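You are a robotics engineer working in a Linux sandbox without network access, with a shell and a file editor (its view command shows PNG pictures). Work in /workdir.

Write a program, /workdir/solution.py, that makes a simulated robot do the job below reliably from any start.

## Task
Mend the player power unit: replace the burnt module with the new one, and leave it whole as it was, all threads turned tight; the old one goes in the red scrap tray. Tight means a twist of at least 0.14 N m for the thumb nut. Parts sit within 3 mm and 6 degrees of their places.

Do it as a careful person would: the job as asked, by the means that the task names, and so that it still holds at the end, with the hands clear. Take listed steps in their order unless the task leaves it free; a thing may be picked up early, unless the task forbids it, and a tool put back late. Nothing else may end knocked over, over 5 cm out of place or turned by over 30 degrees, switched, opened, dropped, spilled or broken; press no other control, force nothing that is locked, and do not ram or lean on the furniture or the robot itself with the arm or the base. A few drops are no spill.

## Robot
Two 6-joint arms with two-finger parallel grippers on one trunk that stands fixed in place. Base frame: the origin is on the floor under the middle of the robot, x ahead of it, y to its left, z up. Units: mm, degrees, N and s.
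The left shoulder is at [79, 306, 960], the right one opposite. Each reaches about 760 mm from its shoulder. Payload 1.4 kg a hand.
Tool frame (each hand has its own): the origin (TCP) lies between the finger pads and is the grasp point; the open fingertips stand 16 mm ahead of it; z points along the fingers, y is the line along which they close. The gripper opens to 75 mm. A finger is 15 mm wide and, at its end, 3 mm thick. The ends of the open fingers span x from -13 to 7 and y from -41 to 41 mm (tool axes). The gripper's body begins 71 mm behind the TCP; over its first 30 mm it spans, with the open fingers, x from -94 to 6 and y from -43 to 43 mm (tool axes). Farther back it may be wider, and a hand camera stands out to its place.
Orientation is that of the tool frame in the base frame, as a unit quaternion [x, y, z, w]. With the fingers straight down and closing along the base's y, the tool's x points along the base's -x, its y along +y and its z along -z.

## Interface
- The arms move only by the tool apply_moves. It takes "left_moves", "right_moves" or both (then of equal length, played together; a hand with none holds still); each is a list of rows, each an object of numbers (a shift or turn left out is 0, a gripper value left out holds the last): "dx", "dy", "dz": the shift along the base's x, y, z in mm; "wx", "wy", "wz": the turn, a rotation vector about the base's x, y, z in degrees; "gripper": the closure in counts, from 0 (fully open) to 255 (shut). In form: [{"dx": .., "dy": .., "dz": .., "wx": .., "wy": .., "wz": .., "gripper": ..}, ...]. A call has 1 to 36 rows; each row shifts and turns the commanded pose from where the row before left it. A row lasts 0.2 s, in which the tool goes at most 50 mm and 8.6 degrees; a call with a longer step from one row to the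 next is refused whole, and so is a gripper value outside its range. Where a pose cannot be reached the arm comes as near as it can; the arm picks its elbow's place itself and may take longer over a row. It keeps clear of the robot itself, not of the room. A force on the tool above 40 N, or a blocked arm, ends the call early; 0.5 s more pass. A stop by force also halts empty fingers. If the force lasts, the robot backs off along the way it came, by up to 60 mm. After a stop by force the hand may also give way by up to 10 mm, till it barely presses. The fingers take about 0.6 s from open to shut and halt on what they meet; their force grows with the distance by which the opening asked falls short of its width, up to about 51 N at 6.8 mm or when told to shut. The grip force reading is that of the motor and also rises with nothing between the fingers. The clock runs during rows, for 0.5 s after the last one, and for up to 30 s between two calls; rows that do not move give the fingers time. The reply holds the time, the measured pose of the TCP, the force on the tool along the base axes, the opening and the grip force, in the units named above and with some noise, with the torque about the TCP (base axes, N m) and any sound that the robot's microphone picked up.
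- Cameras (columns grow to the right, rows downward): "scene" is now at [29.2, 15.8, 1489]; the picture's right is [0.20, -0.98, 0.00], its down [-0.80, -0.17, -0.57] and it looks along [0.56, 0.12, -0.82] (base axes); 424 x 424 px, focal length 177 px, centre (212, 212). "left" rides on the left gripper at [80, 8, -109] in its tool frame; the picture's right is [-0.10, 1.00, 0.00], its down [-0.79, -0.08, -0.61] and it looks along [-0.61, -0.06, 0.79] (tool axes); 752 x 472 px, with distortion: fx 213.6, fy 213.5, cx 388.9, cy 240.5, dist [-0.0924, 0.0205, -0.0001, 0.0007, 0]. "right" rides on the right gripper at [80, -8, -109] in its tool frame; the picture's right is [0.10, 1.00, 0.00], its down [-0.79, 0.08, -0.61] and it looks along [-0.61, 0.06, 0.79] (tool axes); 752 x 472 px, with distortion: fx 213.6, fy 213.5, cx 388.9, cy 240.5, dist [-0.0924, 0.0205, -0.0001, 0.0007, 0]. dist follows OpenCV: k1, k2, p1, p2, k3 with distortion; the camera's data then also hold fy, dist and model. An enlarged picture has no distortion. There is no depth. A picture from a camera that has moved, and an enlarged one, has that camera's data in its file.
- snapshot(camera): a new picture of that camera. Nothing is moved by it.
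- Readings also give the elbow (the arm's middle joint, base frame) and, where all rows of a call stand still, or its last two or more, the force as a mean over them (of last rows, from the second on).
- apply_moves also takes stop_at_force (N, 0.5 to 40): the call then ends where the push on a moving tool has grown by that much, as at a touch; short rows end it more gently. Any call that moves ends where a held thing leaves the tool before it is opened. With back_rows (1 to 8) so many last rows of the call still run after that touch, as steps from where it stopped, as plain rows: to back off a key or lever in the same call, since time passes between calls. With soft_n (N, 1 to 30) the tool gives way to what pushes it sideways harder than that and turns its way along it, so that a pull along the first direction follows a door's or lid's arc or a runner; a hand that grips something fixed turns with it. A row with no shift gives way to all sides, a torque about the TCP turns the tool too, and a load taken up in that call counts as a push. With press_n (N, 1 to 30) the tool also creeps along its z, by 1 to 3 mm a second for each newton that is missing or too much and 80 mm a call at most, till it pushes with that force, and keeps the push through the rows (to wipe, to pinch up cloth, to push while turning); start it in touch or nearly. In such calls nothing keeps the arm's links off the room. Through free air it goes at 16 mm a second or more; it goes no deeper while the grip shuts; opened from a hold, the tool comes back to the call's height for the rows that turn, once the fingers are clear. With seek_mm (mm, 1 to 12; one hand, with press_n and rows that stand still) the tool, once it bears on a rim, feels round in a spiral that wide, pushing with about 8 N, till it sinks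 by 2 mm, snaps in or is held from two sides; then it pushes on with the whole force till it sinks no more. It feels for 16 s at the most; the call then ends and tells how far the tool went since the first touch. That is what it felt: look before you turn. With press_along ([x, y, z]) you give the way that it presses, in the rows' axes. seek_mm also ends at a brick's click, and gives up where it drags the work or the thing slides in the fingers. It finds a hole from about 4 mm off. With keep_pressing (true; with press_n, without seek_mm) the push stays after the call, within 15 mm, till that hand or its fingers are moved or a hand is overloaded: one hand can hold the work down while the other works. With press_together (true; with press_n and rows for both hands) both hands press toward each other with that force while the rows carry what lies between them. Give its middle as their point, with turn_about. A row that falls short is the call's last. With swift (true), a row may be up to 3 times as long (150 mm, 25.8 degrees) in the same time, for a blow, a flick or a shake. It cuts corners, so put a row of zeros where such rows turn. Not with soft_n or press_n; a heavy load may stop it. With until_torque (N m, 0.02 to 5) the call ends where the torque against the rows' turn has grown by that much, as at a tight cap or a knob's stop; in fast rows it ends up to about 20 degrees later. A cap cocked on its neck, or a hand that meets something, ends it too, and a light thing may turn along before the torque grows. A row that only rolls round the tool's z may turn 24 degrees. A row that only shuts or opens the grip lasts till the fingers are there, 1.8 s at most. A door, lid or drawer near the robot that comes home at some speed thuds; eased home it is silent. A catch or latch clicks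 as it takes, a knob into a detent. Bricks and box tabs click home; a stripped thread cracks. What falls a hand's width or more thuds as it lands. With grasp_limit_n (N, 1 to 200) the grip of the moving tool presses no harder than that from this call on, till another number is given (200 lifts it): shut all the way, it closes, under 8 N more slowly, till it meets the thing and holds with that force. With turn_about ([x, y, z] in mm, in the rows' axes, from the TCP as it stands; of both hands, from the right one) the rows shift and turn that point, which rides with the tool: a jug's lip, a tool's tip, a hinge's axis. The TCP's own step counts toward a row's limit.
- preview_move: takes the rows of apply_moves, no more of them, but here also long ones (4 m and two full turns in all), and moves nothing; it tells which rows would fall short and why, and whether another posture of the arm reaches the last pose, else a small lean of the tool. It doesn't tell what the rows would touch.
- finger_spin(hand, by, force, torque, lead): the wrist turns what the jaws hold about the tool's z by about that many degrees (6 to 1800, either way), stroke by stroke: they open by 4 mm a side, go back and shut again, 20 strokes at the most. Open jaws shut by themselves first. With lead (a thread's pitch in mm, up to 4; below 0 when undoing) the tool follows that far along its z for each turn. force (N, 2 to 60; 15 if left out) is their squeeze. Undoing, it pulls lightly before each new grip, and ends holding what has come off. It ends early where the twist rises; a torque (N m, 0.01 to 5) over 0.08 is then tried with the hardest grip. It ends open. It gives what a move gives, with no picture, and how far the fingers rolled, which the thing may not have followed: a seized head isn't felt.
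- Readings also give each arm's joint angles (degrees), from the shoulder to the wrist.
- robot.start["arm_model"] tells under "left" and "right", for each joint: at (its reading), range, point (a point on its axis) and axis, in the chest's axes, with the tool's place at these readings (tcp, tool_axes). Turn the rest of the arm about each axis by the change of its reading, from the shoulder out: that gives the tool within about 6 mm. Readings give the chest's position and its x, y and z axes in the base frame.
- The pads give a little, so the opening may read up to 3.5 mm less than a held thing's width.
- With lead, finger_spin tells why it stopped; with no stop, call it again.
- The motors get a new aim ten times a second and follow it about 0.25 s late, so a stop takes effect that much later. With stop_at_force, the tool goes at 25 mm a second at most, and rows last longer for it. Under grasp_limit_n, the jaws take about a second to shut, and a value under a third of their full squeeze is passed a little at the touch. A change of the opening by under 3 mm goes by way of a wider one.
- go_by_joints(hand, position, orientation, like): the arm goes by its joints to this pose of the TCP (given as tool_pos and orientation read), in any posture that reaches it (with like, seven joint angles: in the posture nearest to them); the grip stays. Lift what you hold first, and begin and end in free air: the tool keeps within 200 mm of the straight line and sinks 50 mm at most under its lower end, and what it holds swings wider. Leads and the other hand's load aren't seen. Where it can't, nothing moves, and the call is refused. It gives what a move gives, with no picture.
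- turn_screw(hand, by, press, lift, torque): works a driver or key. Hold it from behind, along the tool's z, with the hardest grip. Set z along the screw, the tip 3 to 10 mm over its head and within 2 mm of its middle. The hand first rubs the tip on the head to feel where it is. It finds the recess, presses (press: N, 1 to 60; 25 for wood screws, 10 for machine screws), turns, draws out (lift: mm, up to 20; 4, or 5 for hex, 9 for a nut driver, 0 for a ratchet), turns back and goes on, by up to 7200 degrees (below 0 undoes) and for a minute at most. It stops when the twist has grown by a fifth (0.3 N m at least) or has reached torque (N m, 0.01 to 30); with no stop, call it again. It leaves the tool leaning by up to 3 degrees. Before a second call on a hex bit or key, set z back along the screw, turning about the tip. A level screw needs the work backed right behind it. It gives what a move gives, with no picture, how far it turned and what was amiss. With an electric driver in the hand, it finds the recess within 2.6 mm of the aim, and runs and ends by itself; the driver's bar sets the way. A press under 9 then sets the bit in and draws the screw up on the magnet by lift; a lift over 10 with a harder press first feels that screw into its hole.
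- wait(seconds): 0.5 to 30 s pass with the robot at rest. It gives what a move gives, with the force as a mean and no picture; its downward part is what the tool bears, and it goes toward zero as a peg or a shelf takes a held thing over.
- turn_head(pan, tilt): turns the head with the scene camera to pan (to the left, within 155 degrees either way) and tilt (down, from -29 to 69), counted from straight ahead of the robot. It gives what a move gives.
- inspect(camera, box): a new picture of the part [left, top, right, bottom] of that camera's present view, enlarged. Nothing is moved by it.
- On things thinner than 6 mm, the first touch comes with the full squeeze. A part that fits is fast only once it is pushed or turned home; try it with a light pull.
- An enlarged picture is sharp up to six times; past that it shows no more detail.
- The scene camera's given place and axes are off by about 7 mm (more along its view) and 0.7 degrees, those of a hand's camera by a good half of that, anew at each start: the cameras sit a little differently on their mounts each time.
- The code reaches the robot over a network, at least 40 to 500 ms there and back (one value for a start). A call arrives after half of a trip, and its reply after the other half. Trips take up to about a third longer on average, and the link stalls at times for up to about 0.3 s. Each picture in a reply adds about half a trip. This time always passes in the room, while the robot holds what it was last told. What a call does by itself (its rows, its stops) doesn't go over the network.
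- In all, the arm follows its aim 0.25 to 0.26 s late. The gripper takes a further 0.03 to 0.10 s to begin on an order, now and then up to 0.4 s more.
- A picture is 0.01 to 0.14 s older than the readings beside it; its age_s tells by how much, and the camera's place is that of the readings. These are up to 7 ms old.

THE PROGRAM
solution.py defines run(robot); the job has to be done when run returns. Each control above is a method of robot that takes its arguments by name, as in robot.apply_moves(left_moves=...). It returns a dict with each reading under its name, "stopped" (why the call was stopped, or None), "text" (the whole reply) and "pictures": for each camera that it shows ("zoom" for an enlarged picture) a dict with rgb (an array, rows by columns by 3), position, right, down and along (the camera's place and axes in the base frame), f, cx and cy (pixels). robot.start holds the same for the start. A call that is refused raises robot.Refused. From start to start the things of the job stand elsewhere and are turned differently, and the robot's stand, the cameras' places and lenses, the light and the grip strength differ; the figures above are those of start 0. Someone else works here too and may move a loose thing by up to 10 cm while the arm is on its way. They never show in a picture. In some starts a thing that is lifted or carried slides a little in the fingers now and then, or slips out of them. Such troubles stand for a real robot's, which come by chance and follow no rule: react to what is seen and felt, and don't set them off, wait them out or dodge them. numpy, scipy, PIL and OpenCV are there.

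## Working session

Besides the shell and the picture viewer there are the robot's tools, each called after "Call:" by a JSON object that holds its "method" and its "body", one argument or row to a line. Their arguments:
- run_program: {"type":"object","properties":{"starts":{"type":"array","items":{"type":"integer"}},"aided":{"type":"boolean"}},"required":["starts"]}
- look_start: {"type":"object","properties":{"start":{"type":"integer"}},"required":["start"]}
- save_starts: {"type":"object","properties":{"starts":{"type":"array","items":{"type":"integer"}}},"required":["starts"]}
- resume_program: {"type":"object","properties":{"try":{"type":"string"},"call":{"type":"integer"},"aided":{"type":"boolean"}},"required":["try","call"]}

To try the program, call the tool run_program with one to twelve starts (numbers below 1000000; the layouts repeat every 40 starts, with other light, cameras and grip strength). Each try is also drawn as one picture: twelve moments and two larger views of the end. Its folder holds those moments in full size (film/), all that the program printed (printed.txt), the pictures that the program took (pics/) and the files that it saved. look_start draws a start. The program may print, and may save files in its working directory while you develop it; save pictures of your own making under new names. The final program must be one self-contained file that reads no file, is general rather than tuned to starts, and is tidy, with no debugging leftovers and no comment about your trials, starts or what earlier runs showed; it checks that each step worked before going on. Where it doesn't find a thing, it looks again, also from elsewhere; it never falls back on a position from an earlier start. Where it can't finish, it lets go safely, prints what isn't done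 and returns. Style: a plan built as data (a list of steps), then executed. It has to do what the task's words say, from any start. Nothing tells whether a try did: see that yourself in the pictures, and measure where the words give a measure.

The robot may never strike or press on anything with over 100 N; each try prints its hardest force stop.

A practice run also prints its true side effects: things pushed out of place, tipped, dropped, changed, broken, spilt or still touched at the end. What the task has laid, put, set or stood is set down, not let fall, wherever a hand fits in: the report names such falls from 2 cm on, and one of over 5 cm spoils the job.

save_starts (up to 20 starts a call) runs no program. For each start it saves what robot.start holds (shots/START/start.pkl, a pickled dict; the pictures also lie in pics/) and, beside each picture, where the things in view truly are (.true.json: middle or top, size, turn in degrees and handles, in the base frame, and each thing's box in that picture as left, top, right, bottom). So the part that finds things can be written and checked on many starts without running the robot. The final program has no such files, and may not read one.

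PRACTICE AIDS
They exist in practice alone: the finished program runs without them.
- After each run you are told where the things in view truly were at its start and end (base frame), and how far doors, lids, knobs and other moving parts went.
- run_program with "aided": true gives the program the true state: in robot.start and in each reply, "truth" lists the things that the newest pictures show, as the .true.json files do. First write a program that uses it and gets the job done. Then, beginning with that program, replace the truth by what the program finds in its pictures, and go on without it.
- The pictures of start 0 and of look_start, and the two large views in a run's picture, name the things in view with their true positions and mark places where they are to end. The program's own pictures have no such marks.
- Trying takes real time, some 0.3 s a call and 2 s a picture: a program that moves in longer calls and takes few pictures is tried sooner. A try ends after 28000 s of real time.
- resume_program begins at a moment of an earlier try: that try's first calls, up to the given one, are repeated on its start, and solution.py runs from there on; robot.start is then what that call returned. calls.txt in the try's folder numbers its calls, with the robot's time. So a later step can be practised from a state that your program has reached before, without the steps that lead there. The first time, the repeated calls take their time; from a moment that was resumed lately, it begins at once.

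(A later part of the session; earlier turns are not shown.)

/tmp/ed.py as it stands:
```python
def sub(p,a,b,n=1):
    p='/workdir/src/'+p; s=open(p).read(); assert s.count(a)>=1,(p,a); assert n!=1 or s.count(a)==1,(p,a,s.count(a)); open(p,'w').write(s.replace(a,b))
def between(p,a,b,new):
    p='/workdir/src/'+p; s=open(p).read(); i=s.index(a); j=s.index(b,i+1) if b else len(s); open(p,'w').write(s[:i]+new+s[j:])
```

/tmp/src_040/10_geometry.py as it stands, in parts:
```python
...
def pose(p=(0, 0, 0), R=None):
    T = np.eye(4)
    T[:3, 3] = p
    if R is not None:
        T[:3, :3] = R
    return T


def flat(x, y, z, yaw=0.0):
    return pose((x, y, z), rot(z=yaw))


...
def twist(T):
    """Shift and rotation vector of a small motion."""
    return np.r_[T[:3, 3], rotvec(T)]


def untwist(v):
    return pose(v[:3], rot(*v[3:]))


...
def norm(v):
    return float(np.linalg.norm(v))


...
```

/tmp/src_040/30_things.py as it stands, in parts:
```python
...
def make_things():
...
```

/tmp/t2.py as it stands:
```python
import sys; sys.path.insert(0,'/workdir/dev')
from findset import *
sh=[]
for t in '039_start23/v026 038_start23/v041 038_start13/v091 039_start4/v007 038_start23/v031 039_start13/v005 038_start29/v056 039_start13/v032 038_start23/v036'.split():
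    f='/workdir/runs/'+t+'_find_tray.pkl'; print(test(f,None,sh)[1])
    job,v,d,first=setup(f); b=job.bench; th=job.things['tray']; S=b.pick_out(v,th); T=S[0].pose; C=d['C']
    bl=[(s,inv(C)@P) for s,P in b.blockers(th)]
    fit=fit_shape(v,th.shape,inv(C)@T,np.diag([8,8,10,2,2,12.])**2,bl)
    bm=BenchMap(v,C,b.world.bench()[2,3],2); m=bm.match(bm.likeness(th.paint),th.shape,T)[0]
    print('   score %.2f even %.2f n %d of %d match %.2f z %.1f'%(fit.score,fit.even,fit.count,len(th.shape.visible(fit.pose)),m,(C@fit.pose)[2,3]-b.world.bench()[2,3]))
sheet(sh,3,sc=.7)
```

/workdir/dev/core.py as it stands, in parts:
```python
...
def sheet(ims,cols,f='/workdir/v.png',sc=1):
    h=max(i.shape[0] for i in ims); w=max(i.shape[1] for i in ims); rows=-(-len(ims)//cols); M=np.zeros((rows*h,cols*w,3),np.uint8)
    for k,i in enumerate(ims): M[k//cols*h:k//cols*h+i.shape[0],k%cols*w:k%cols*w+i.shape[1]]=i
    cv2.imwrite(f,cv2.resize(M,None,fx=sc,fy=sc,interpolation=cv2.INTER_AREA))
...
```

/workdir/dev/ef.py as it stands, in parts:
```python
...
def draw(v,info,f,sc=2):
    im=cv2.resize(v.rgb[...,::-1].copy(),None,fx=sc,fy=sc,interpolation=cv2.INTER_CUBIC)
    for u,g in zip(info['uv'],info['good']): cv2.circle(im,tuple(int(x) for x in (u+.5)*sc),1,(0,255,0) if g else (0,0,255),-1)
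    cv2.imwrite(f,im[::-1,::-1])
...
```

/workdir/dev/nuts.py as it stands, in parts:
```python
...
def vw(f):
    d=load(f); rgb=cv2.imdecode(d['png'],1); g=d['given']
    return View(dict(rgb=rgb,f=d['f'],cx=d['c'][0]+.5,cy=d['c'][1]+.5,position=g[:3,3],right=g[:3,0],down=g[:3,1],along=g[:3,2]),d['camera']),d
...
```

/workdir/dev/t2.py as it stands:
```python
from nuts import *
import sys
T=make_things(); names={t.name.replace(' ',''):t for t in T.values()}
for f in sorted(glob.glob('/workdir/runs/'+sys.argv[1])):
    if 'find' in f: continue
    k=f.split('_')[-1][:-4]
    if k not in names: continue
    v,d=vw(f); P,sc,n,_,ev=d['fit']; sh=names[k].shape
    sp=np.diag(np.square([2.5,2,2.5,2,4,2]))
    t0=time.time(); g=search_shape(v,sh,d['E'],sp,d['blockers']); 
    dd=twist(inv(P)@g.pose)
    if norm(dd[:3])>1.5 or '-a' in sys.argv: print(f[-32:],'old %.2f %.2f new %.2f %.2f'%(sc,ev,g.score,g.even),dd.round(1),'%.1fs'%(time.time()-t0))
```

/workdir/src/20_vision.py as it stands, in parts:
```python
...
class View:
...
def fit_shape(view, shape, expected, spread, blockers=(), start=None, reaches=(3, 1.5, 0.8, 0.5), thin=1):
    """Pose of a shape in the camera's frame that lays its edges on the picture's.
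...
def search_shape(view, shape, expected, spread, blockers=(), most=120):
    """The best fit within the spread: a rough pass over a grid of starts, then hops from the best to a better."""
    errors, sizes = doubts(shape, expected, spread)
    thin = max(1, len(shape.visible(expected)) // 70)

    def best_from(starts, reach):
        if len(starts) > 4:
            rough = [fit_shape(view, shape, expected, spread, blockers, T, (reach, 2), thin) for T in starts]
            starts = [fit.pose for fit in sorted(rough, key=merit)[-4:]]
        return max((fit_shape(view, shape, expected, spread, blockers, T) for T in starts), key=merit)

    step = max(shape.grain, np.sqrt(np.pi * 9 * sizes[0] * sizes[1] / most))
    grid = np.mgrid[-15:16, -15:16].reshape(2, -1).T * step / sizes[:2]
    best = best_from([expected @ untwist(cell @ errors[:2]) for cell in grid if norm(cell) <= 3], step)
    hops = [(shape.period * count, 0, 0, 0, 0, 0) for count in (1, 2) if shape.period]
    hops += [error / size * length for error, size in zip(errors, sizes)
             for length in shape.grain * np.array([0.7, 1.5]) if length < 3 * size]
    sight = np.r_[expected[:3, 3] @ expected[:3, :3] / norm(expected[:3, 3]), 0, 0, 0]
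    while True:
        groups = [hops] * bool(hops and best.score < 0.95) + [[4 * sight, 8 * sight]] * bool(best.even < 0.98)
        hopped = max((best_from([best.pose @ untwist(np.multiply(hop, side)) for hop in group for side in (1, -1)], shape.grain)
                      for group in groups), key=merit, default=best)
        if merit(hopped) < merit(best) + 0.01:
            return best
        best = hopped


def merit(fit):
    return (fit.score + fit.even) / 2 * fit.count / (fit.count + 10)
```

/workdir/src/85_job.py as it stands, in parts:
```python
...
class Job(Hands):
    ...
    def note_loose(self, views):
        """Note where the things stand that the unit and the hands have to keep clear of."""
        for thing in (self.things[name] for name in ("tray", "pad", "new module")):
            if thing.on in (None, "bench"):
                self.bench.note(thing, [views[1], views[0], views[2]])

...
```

```bash
cd /workdir/dev; cat > t3.py <<'E'
from nuts import *
T=make_things(); sh=T['heat sink'].shape
ims=[]
for tag in ('34/v133','34/v136','34/v138','34/v140','34/v142','25/v066'):
    v,d=vw(f'/workdir/runs/040_start{tag}_heatsink.pkl'); P=d['fit'][0]
    sp=np.diag(np.square([2.5,2,2.5,2,4,2])); E=d['E']
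    sight=P[:3,3]@P[:3,:3]/norm(P[:3,3]); R=[]
    for dx in np.arange(-6.6,7,1.1):
        for dep in range(-10,11,2):
            g=fit_shape(v,sh,E,sp,d['blockers'],P@pose(sight*dep+(dx,0,0)))
            R.append((merit(g),g.score,g.even,twist(inv(P)@g.pose).round(1),dx,dep,g))
    R.sort(key=lambda r:-r[0]); print(tag,'sight',sight,'E',twist(inv(P)@E).round(1),'dist %.0f'%norm(P[:3,3]))
    seen=[]
    for r in R:
        if all(norm(r[3][:3]-s)>1.2 for s in seen) and len(seen)<4:
            seen.append(r[3][:3]); print('   %.3f %.2f %.2f'%r[:3],r[3],'from',[(round(q[4],1),q[5]) for q in R if norm(q[3][:3]-r[3][:3])<.7][:9])
    ims.append(draw(v,[(sh,R[0][-1].pose,d['blockers'])],sc=1))
sheet(ims,3,sc=.7)
E
python3 t3.py
```

```text
34/v133 sight [ 0.6  -0.04 -0.8 ] E [-1.3 -0.2  2.  -0.4  0.5  0.1] dist 183
   0.880 0.96 0.89 [-0.5 -0.   0.5 -0.1  0.3 -0. ] from [(np.float64(-2.2), -10), (np.float64(-2.2), -8), (np.float64(-2.2), -6), (np.float64(-2.2), -4), (np.float64(-2.2), -2), (np.float64(-2.2), 0), (np.float64(-1.1), -10), (np.float64(-1.1), -8), (np.float64(-1.1), -6)]
   0.799 0.88 0.79 [ 0.9 -0.1  3.7  0.2  1.9  0.2] from [(np.float64(2.2), -10), (np.float64(2.2), -8), (np.float64(2.2), -6), (np.float64(2.2), -4), (np.float64(2.2), -2), (np.float64(3.3), -10), (np.float64(3.3), -8), (np.float64(3.3), -6), (np.float64(3.3), -4)]
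   0.746 0.80 0.77 [-3.6  0.  -0.9 -0.2 -0.5 -0.2] from [(np.float64(-4.4), 2), (np.float64(-5.5), 0), (np.float64(-3.3), 6), (np.float64(-3.3), 0), (np.float64(-6.6), -10), (np.float64(-6.6), -8), (np.float64(-6.6), -6), (np.float64(-6.6), -4), (np.float64(-6.6), -2)]
   0.701 0.74 0.73 [-6.9  0.  -2.2 -0.4 -1.3 -0.3] from [(np.float64(-6.6), 6), (np.float64(-6.6), 4), (np.float64(-6.6), 8)]
34/v136 sight [ 0.7  -0.07 -0.71] E [-0.5  0.1  0.4 -0.2  0.2 -0.2] dist 157
   0.906 0.98 0.94 [ 0.2 -0.1 -0.2 -0.2 -0.1 -0.2] from [(np.float64(-0.0), 2), (np.float64(-0.0), 4), (np.float64(-0.0), 6), (np.float64(-0.0), 8), (np.float64(-0.0), 10), (np.float64(1.1), -10), (np.float64(1.1), 2), (np.float64(1.1), 4), (np.float64(1.1), 6)]
   0.850 0.91 0.89 [-1.1 -0.1  0.9 -0.1  0.4 -0.1] from [(np.float64(-2.2), -2), (np.float64(-2.2), 0), (np.float64(-0.0), -8), (np.float64(-1.1), -8), (np.float64(-1.1), -2), (np.float64(-1.1), 6), (np.float64(-0.0), 0), (np.float64(1.1), -8), (np.float64(1.1), -4)]
   0.812 0.90 0.82 [-2.2 -0.1 -1.9 -0.2 -1.  -0.2] from [(np.float64(-6.6), -2), (np.float64(-5.5), -10), (np.float64(-5.5), 0), (np.float64(-4.4), -10), (np.float64(-4.4), -8), (np.float64(-4.4), -6), (np.float64(-4.4), 4), (np.float64(-4.4), 6), (np.float64(-4.4), 8)]
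   0.792 0.88 0.80 [ 2.  -0.   1.9 -0.1  1.  -0.1] from [(np.float64(3.3), -8), (np.float64(4.4), -10), (np.float64(4.4), -6), (np.float64(2.2), -8), (np.float64(2.2), -6), (np.float64(2.2), -4), (np.float64(3.3), -10), (np.float64(3.3), -6), (np.float64(3.3), -2)]
34/v138 sight [ 0.69 -0.07 -0.72] E [-0.7 -0.2  0.5  0.5  0.3  0.8] dist 159
   0.858 0.94 0.88 [ 0.   1.5 -0.   0.3 -0.   0.4] from [(np.float64(1.1), 4), (np.float64(1.1), -4), (np.float64(1.1), -2), (np.float64(1.1), -10), (np.float64(1.1), -8), (np.float64(1.1), -6), (np.float64(1.1), 0), (np.float64(1.1), 2)]
   0.831 0.91 0.85 [-0.8  0.6  0.7  0.1  0.4  0.1] from [(np.float64(-0.0), -2), (np.float64(-0.0), 0), (np.float64(-0.0), 4), (np.float64(-0.0), 6), (np.float64(-0.0), 8), (np.float64(-0.0), 10), (np.float64(1.1), 8), (np.float64(1.1), 10), (np.float64(1.1), 6)]
   0.814 0.87 0.85 [-2.3  1.4  1.9  0.5  1.   0.5] from [(np.float64(-2.2), -10), (np.float64(-2.2), -8), (np.float64(-1.1), -10), (np.float64(-1.1), -8), (np.float64(-1.1), 10), (np.float64(-1.1), -4), (np.float64(-1.1), 4), (np.float64(-0.0), -4), (np.float64(-2.2), -6)]
   0.774 0.85 0.79 [1.2 1.5 2.6 0.4 1.4 0.5] from [(np.float64(2.2), -10), (np.float64(3.3), -8), (np.float64(3.3), -2), (np.float64(3.3), 2), (np.float64(3.3), 8), (np.float64(4.4), -2), (np.float64(5.5), -10), (np.float64(5.5), -8), (np.float64(5.5), -2)]
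34/v140 sight [ 0.7  -0.05 -0.72] E [-0.1 -0.2  0.3  0.6 -0.   0.4] dist 158
   0.864 0.94 0.89 [ 0.3  0.3 -0.3  0.6 -0.1  0.6] from [(np.float64(-0.0), 2), (np.float64(-0.0), 4), (np.float64(-0.0), 6), (np.float64(-0.0), 8), (np.float64(-0.0), 10), (np.float64(1.1), -10), (np.float64(1.1), -8), (np.float64(1.1), -6), (np.float64(1.1), -4)]
   0.836 0.90 0.86 [-1.1  0.1  0.9  0.5  0.5  0.5] from [(np.float64(-2.2), -8), (np.float64(-0.0), -6), (np.float64(-0.0), -4), (np.float64(-0.0), 0), (np.float64(-2.2), -2), (np.float64(-1.1), -2), (np.float64(-1.1), 2), (np.float64(-2.2), 2), (np.float64(-2.2), -10)]
   0.808 0.89 0.82 [1.6 0.3 2.2 0.6 1.3 0.7] from [(np.float64(2.2), -4), (np.float64(3.3), 2), (np.float64(4.4), 0), (np.float64(5.5), -4), (np.float64(6.6), 4), (np.float64(2.2), -10), (np.float64(2.2), -6), (np.float64(2.2), -2), (np.float64(2.2), 0)]
   0.771 0.85 0.78 [-1.9  0.2 -2.1  0.5 -1.2  0.6] from [(np.float64(-3.3), -2), (np.float64(-3.3), 6), (np.float64(-3.3), 10), (np.float64(-4.4), 6), (np.float64(-4.4), 10), (np.float64(-4.4), 8), (np.float64(-3.3), 8), (np.float64(-5.5), -6), (np.float64(-6.6), -8)]
34/v142 sight [ 0.61 -0.04 -0.79] E [ 0.5 -0.2  0.7 -0.2 -1.2 -0.1] dist 184
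   0.833 0.90 0.85 [ 1.1 -0.1  3.4 -0.   1.8 -0.1] from [(np.float64(5.5), 2), (np.float64(2.2), -10), (np.float64(2.2), -8), (np.float64(2.2), -6), (np.float64(2.2), -4), (np.float64(2.2), -2), (np.float64(2.2), 0), (np.float64(2.2), 2), (np.float64(3.3), -10)]
   0.773 0.89 0.74 [-0.1 -0.   0.1 -0.   0.  -0. ] from [(np.float64(-2.2), -10), (np.float64(-2.2), -8), (np.float64(-2.2), -6), (np.float64(-2.2), -4), (np.float64(-2.2), -2), (np.float64(-2.2), 0), (np.float64(-2.2), 2), (np.float64(-1.1), -10), (np.float64(-1.1), -8)]
   0.762 0.81 0.79 [ 4.5 -0.1  4.2 -0.1  2.3 -0.1] from [(np.float64(6.6), 2), (np.float64(6.6), -10), (np.float64(6.6), -8), (np.float64(6.6), -6), (np.float64(6.6), -4), (np.float64(6.6), -2), (np.float64(6.6), 0)]
   0.737 0.84 0.71 [-2.5  0.1 -2.  -0.1 -1.1 -0.1] from [(np.float64(-5.5), -4), (np.float64(-3.3), 2), (np.float64(-3.3), 8), (np.float64(-6.6), -10), (np.float64(-6.6), -8), (np.float64(-6.6), -4), (np.float64(-6.6), 2), (np.float64(-5.5), -10), (np.float64(-5.5), -6)]
25/v066 sight [ 0.81 -0.03 -0.58] E [ 3.3 -1.1 -1.3  0.4  1.2 -0.7] dist 168
   0.949 1.00 1.00 [ 0.1 -0.  -0.1  0.2 -0.3 -0.1] from [(np.float64(-3.3), -8)]
   0.854 0.95 0.85 [ 2.2 -0.1 -1.3 -0.1 -0.8 -0.8] from [(np.float64(-3.3), -10), (np.float64(-2.2), -6), (np.float64(-2.2), -2), (np.float64(-2.2), 0), (np.float64(-1.1), -2), (np.float64(-1.1), 0), (np.float64(-1.1), 2), (np.float64(-1.1), 4), (np.float64(-1.1), 6)]
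   0.814 0.88 0.84 [ 2.3  0.1  1.   0.6  0.3 -0.1] from [(np.float64(2.2), -10), (np.float64(2.2), -8), (np.float64(2.2), -6), (np.float64(2.2), -4), (np.float64(2.2), -2), (np.float64(3.3), -10), (np.float64(3.3), -8), (np.float64(3.3), -6), (np.float64(3.3), -4)]
   0.740 0.80 0.76 [ 1.4  0.2 -3.6  0.1 -1.8  0. ] from [(np.float64(-3.3), -6), (np.float64(-3.3), -4), (np.float64(-3.3), -2), (np.float64(-5.5), 2), (np.float64(-5.5), 4), (np.float64(-5.5), 6), (np.float64(-5.5), 8), (np.float64(-4.4), 6), (np.float64(-4.4), 8)]
```

View /workdir/v.png

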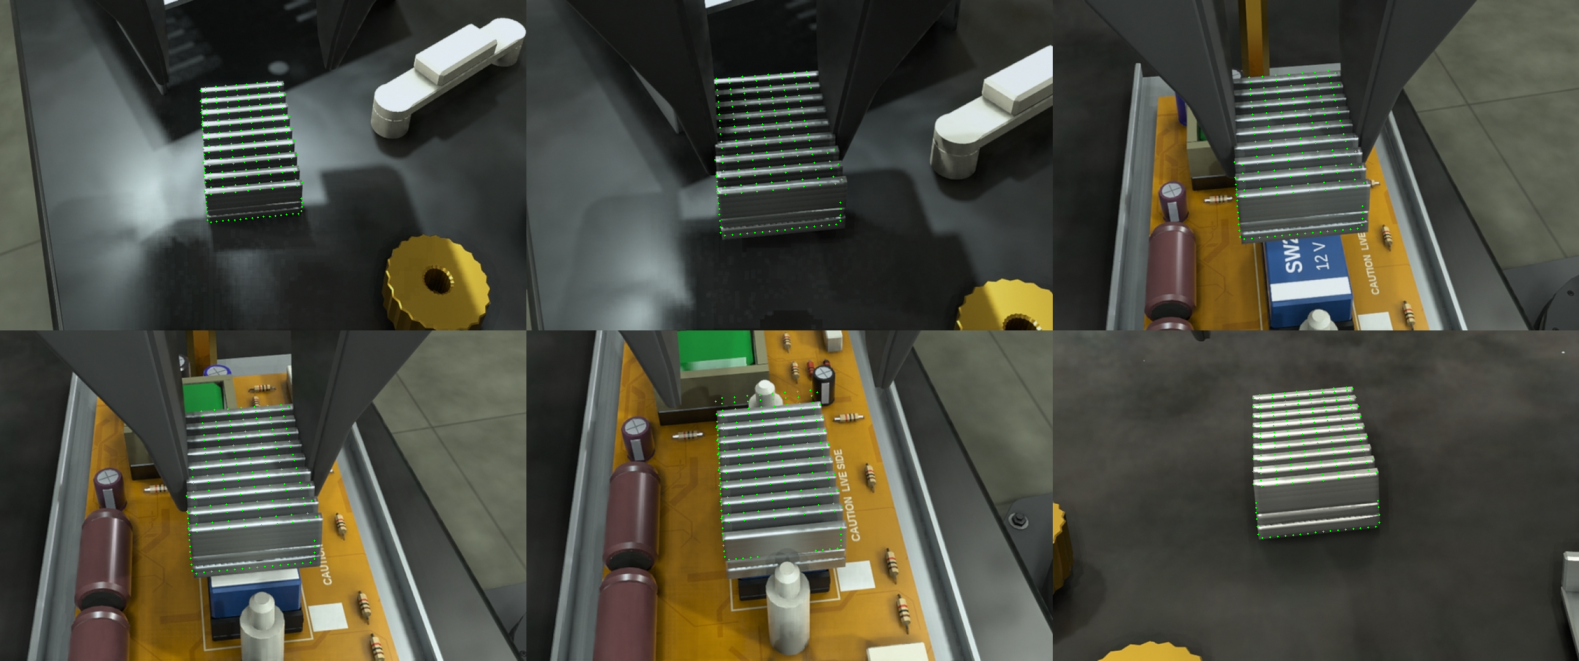

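```bash
cd /workdir/dev; cat > e1.py <<'E'
from ed import *
between('20_vision.py','    hops = [(shape.period * count','def merit','''    hops = [(shape.period * count, 0, 0, 0, 0, 0) for count in (1, 2) if shape.period]
    hops += [error / size * length for error, size in zip(errors, sizes)
             for length in shape.grain * np.array([0.7, 1.5]) if length < 3 * size]
    while hops and best.score < 0.95:
        hopped = best_from([best.pose @ untwist(np.multiply(hop, side)) for hop in hops for side in (1, -1)], shape.grain)
        if merit(hopped) < merit(best) + 0.01:
            break
        best = hopped
    return unlocked(view, shape, best, spread, blockers) if shape.locks else best


def unlocked(view, shape, best, spread, blockers):
    """Fine ribs also fit at a wrong distance or one rib off: try those poses, free of what was expected."""
    while best.even < 0.985:
        sight = best.pose[:3, 3] @ best.pose[:3, :3] / norm(best.pose[:3, 3])
        starts = [best.pose @ pose(depth * sight + (ribs * shape.period, 0, 0)) for ribs, depth in product((-1, 0, 1), (-7, -3, 3, 7))]
        hopped = max((fit_shape(view, shape, T, spread, blockers) for T in starts), key=merit)
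        if merit(hopped) < merit(best) + 0.015:
            break
        best = hopped
    return best


''')
sub('20_vision.py','if shape.locks else best','if 0 < shape.period < 5 else best')
E
python3 e1.py; python3 t2.py '040_start34/v*heatsink.pkl' -a;  python3 t2.py '040_start[12]*/v*heatsink.pkl' -a;  python3 t2.py '03[3-8]*/v*heatsink.pkl'
```

```text
ns/040_start34/v072_heatsink.pkl old 0.98 0.96 new 0.99 0.98 [ 0.1  0.  -0.1  0.1  0.   0. ] 1.4s
ns/040_start34/v074_heatsink.pkl old 1.00 1.00 new 1.00 1.00 [-0.2  0.2  0.1  0.3  0.   0.3] 1.0s
ns/040_start34/v075_heatsink.pkl old 0.99 0.98 new 0.99 0.98 [-0.  -0.3  0.  -0.5 -0.  -0.8] 1.7s
ns/040_start34/v076_heatsink.pkl old 0.97 0.93 new 0.97 0.93 [-0.   0.   0.   0.1 -0.   0.1] 1.7s
ns/040_start34/v133_heatsink.pkl old 0.98 0.93 new 0.96 0.89 [-0.5 -0.   0.5 -0.1  0.2 -0. ] 1.3s
ns/040_start34/v134_heatsink.pkl old 0.99 0.97 new 0.99 0.97 [-0.  0.  0.  0.  0.  0.] 1.7s
ns/040_start34/v135_heatsink.pkl old 0.98 0.90 new 1.00 1.00 [-2.6 -0.3  2.2 -0.5  1.1 -0.5] 0.9s
ns/040_start34/v136_heatsink.pkl old 0.98 0.94 new 0.99 0.94 [-5.  -0.1  4.2 -0.1  2.1 -0.2] 2.9s
ns/040_start34/v138_heatsink.pkl old 0.86 0.66 new 0.97 0.98 [-4.8  1.2  4.   0.1  2.1  0.1] 2.9s
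ns/040_start34/v140_heatsink.pkl old 0.92 0.84 new 0.97 0.98 [-4.2  0.2  3.5  0.7  1.8  0.7] 2.0s
ns/040_start34/v142_heatsink.pkl old 0.89 0.74 new 1.00 1.00 [-4.6 -0.1  4.9  0.   2.5 -0. ] 1.6s
ns/040_start15/v073_heatsink.pkl old 0.97 0.92 new 0.98 0.96 [ 0.3  0.1 -0.3  0.1 -0.   0. ] 1.4s
ns/040_start15/v075_heatsink.pkl old 0.92 0.95 new 0.95 0.96 [ 0.   0.5 -0.1  0.8  0.2  1.1] 2.1s
ns/040_start15/v076_heatsink.pkl old 0.88 0.89 new 0.92 0.95 [ 0.   0.4  0.3  0.4 -0.8  1.1] 2.3s
ns/040_start15/v077_heatsink.pkl old 0.95 0.89 new 0.95 0.90 [ 0.4 -0.1 -0.4 -0.4 -0.1 -0.3] 1.8s
ns/040_start15/v136_heatsink.pkl old 1.00 1.00 new 1.00 1.00 [ 0.  -0.  -0.1 -0.1 -0.  -0. ] 0.9s
ns/040_start15/v137_heatsink.pkl old 1.00 1.00 new 1.00 1.00 [-0.1  0.1  0.1  0.3  0.   0.2] 1.0s
ns/040_start15/v138_heatsink.pkl old 0.98 0.94 new 0.98 0.97 [ 0.5  0.2 -0.5  0.3 -0.1  0.4] 2.0s
ns/040_start15/v139_heatsink.pkl old 0.98 0.93 new 0.98 0.94 [-0.   0.1  0.   0.3  0.   0.2] 1.2s
ns/040_start15/v141_heatsink.pkl old 0.81 0.54 new 0.89 0.89 [ 0.1 -1.6 -0.1  0.4 -0.1  0.3] 1.6s
ns/040_start15/v143_heatsink.pkl old 0.87 0.90 new 0.87 0.91 [ 0.2 -0.6 -0.1 -1.1 -0.1 -1.2] 1.5s
ns/040_start15/v145_heatsink.pkl old 0.94 0.96 new 0.94 0.94 [ 0.   0.  -0.   0.  -0.   0.1] 1.6s
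uns/040_start2/v063_heatsink.pkl old 0.99 0.96 new 0.99 0.98 [ 0.4 -0.  -0.3  0.  -0.1 -0. ] 1.2s
uns/040_start2/v065_heatsink.pkl old 0.99 1.00 new 1.00 1.00 [-0.1  0.2  0.   0.2  0.   0.5] 0.8s
uns/040_start2/v066_heatsink.pkl old 0.98 0.86 new 0.99 0.96 [ 4.8  0.3 -2.5  0.1 -1.1  0.1] 1.8s
uns/040_start2/v067_heatsink.pkl old 0.95 0.97 new 0.98 0.99 [ 0.4 -0.1 -0.3 -0.2 -0.1 -0.2] 1.0s
uns/040_start2/v106_heatsink.pkl old 1.00 0.99 new 1.00 0.99 [ 0.1  0.  -0.1  0.  -0.   0. ] 0.8s
uns/040_start2/v107_heatsink.pkl old 0.99 0.98 new 0.99 0.98 [ 0. -0. -0. -0. -0. -0.] 1.3s
uns/040_start2/v108_heatsink.pkl old 0.99 0.98 new 1.00 1.00 [ 0.9 -0.3 -0.7 -0.3 -0.4 -0.4] 1.3s
uns/040_start2/v109_heatsink.pkl old 0.99 0.93 new 1.00 1.00 [ 0.8 -0.2 -0.6 -0.2 -0.3 -0.2] 1.4s
uns/040_start2/v111_heatsink.pkl old 0.98 0.90 new 0.99 0.97 [ 0.1  0.8 -0.1  1.3 -0.   1.4] 1.4s
uns/040_start2/v113_heatsink.pkl old 0.99 0.99 new 0.99 0.99 [ 0.2 -0.4 -0.2 -0.6 -0.1 -0.7] 1.0s
uns/040_start2/v115_heatsink.pkl old 1.00 1.00 new 1.00 1.00 [-0.  0.  0.  0.  0.  0.] 0.8s
ns/040_start25/v062_heatsink.pkl old 0.97 0.92 new 0.99 0.98 [ 0.3  0.  -0.2 -0.  -0.  -0. ] 1.2s
ns/040_start25/v064_heatsink.pkl old 1.00 1.00 new 1.00 1.00 [-0.   0.1  0.   0.1  0.   0.2] 0.8s
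ns/040_start25/v065_heatsink.pkl old 0.98 0.90 new 0.99 0.94 [ 2.1  0.2 -1.   0.2 -0.4  0.5] 2.4s
ns/040_start25/v066_heatsink.pkl old 1.00 1.00 new 0.99 0.98 [-2.8  0.   1.6  0.3  0.7 -0.1] 2.8sTraceback (most recent call last):
  File "/workdir/dev/t2.py", line 8, in <module>
    v,d=vw(f); P,sc,n,_,ev=d['fit']; sh=names[k].shape
               ^^^^^^^^^^^
ValueError: not enough values to unpack (expected 5, got 4)
```

```bash
cd /workdir/dev; cat > t4.py <<'E'
from nuts import *
import sys
T=make_things(); sh=T['new module'].shape
for run in ('040_start15','040_start2','040_start34','040_start25','039_start29'):
    out=[]
    for f in sorted(glob.glob(f'/workdir/runs/{run}/v*_newmodule.pkl'))[:34]:
        if 'find' in f: continue
        v,d=vw(f); P=d['fit'][0]; sp=np.diag(np.square([2.5,2,2.5,2,4,2]))
        a=search_shape(v,sh,P,sp,d['blockers']); b=search_shape(v,sh,P@flat(0,0,0,180),sp,d['blockers'])
        out.append('%s %.2f%+.2f'%(f.split('/v')[-1][:3],merit(a),merit(b)-merit(a)))
    print(run,' | '.join(out))
# sink under the clamp, in the views of the case or the clamp that follow
sk=T['heat sink']
for run in ('040_start15','040_start2','040_start25','040_start34'):
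    L=open(f'/workdir/runs/{run}/log.txt').read(); part=L[L.index("===== 10"):L.index("===== 11")]
    import re
    for tag in re.findall(r'v\d+_c\w+',part):
        v,d=vw(f'/workdir/runs/{run}/{tag}.pkl')
        if 'case' not in tag: continue
        E=d['fit'][0]@sk.seat.place
        bl=[(s,P) for s,P in d['blockers'] if norm(P[:3,3]-E[:3,3])>4 or len(s.corners)!=8]
        g=search_shape(v,sk.shape,E,np.diag(np.square([2,2,2,3,3,3])),bl)
        print(run,tag,'%.2f %.2f n %d merit %.2f'%(g.score,g.even,g.count,merit(g)),twist(inv(E)@g.pose).round(1))
E
python3 t4.py
```

```text
040_start15 118 0.86-0.17 | 119 0.84-0.15 | 120 0.81-0.07 | 121 0.71-0.11 | 122 0.71-0.11 | 123 0.83-0.12 | 124 0.92-0.18 | 125 0.92-0.14 | 126 0.91-0.07 | 127 0.88-0.10 | 128 0.88-0.09 | 130 0.88-0.19 | 132 0.87-0.21 | 134 0.90-0.22
040_start2 089 0.92-0.12 | 090 0.92-0.19 | 091 0.92-0.18 | 092 0.84-0.20 | 093 0.86-0.24 | 094 0.91-0.20 | 095 0.92-0.17 | 096 0.91-0.10 | 097 0.86-0.15 | 098 0.86-0.18 | 100 0.89-0.06 | 102 0.86-0.15 | 104 0.89-0.19
040_start34 114 0.85-0.15 | 115 0.83-0.16 | 116 0.81-0.09 | 117 0.74-0.26 | 118 0.87-0.14 | 119 0.87-0.18 | 120 0.85-0.09 | 121 0.89-0.15 | 122 0.92-0.16 | 123 0.91-0.17 | 124 0.88-0.19 | 125 0.88-0.18 | 127 0.87-0.20 | 129 0.87-0.23 | 131 0.87-0.20
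040_start25 080 0.64+0.00 | 081 0.77+0.00 | 084 0.67+0.00 | 085 0.69+0.00 | 086 0.77+0.00 | 087 0.32-0.00 | 088 0.57+0.00 | 089 0.40-0.01 | 090 0.45+0.02 | 091 0.26+0.00 | 094 0.71+0.00 | 095 0.83+0.06 | 096 0.81+0.03 | 097 0.71-0.14 | 098 0.69-0.13 | 099 0.74-0.10 | 100 0.73+0.18 | 101 0.71+0.19 | 102 0.70+0.17 | 103 0.64+0.21 | 104 0.64+0.21 | 106 0.62+0.24 | 108 0.66+0.18 | 109 0.70+0.16 | 110 0.68+0.19 | 112 0.70+0.17 | 114 0.66+0.04
039_start29 015 0.72+0.00 | 016 0.86+0.00 | 017 0.88+0.00 | 018 0.80+0.00 | 019 0.84+0.00 | 020 0.85+0.00 | 021 0.91+0.00 | 022 0.83+0.00 | 023 0.83+0.00 | 024 0.80+0.00 | 025 0.80+0.00 | 026 0.81+0.00 | 027 0.83+0.00 | 028 0.83+0.00 | 029 0.82-0.00 | 030 0.81+0.00 | 031 0.81+0.00 | 032 0.81+0.00 | 033 0.83+0.00 | 034 0.84+0.00 | 035 0.83+0.00 | 036 0.81+0.00 | 037 0.81+0.00 | 038 0.81+0.00 | 039 0.83+0.00 | 040 0.83+0.00 | 041 0.83+0.00 | 042 0.80+0.00 | 043 0.81+0.00 | 044 0.81+0.00 | 045 0.84+0.00
040_start15 v151_case 0.92 0.92 n 95 merit 0.83 [-0.5  0.4  0.4  0.8  0.6 -1.1]
040_start15 v154_case 0.97 0.96 n 99 merit 0.88 [-0.2  0.8 -0.1  2.1  0.4 -1.2]
040_start15 v156_case 0.98 0.99 n 124 merit 0.91 [-0.3  0.7  0.   1.3  0.4 -0.9]
040_start15 v158_case 0.97 0.97 n 120 merit 0.89 [-0.3  0.7  0.1  1.3  0.4 -0.9]
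040_start2 v121_case 0.95 0.96 n 99 merit 0.87 [ 1.2  0.4 -1.5  1.  -0.4  0.1]
040_start2 v123_case 0.95 0.96 n 84 merit 0.85 [ 0.2  0.2 -0.2 -0.1  0.1 -0.3]
040_start2 v125_case 0.96 0.95 n 115 merit 0.88 [ 0.2  0.2 -0.2 -0.2 -0.1 -0.5]
040_start2 v127_case 0.95 0.95 n 114 merit 0.87 [ 0.3  0.2 -0.4 -0.2 -0.2 -0.5]Traceback (most recent call last):
  File "/workdir/dev/t4.py", line 15, in <module>
    L=open(f'/workdir/runs/{run}/log.txt').read(); part=L[L.index("===== 10"):L.index("===== 11")]
                                                          ~~~~~~~^^^^^^^^^^^^
ValueError: substring not found
```

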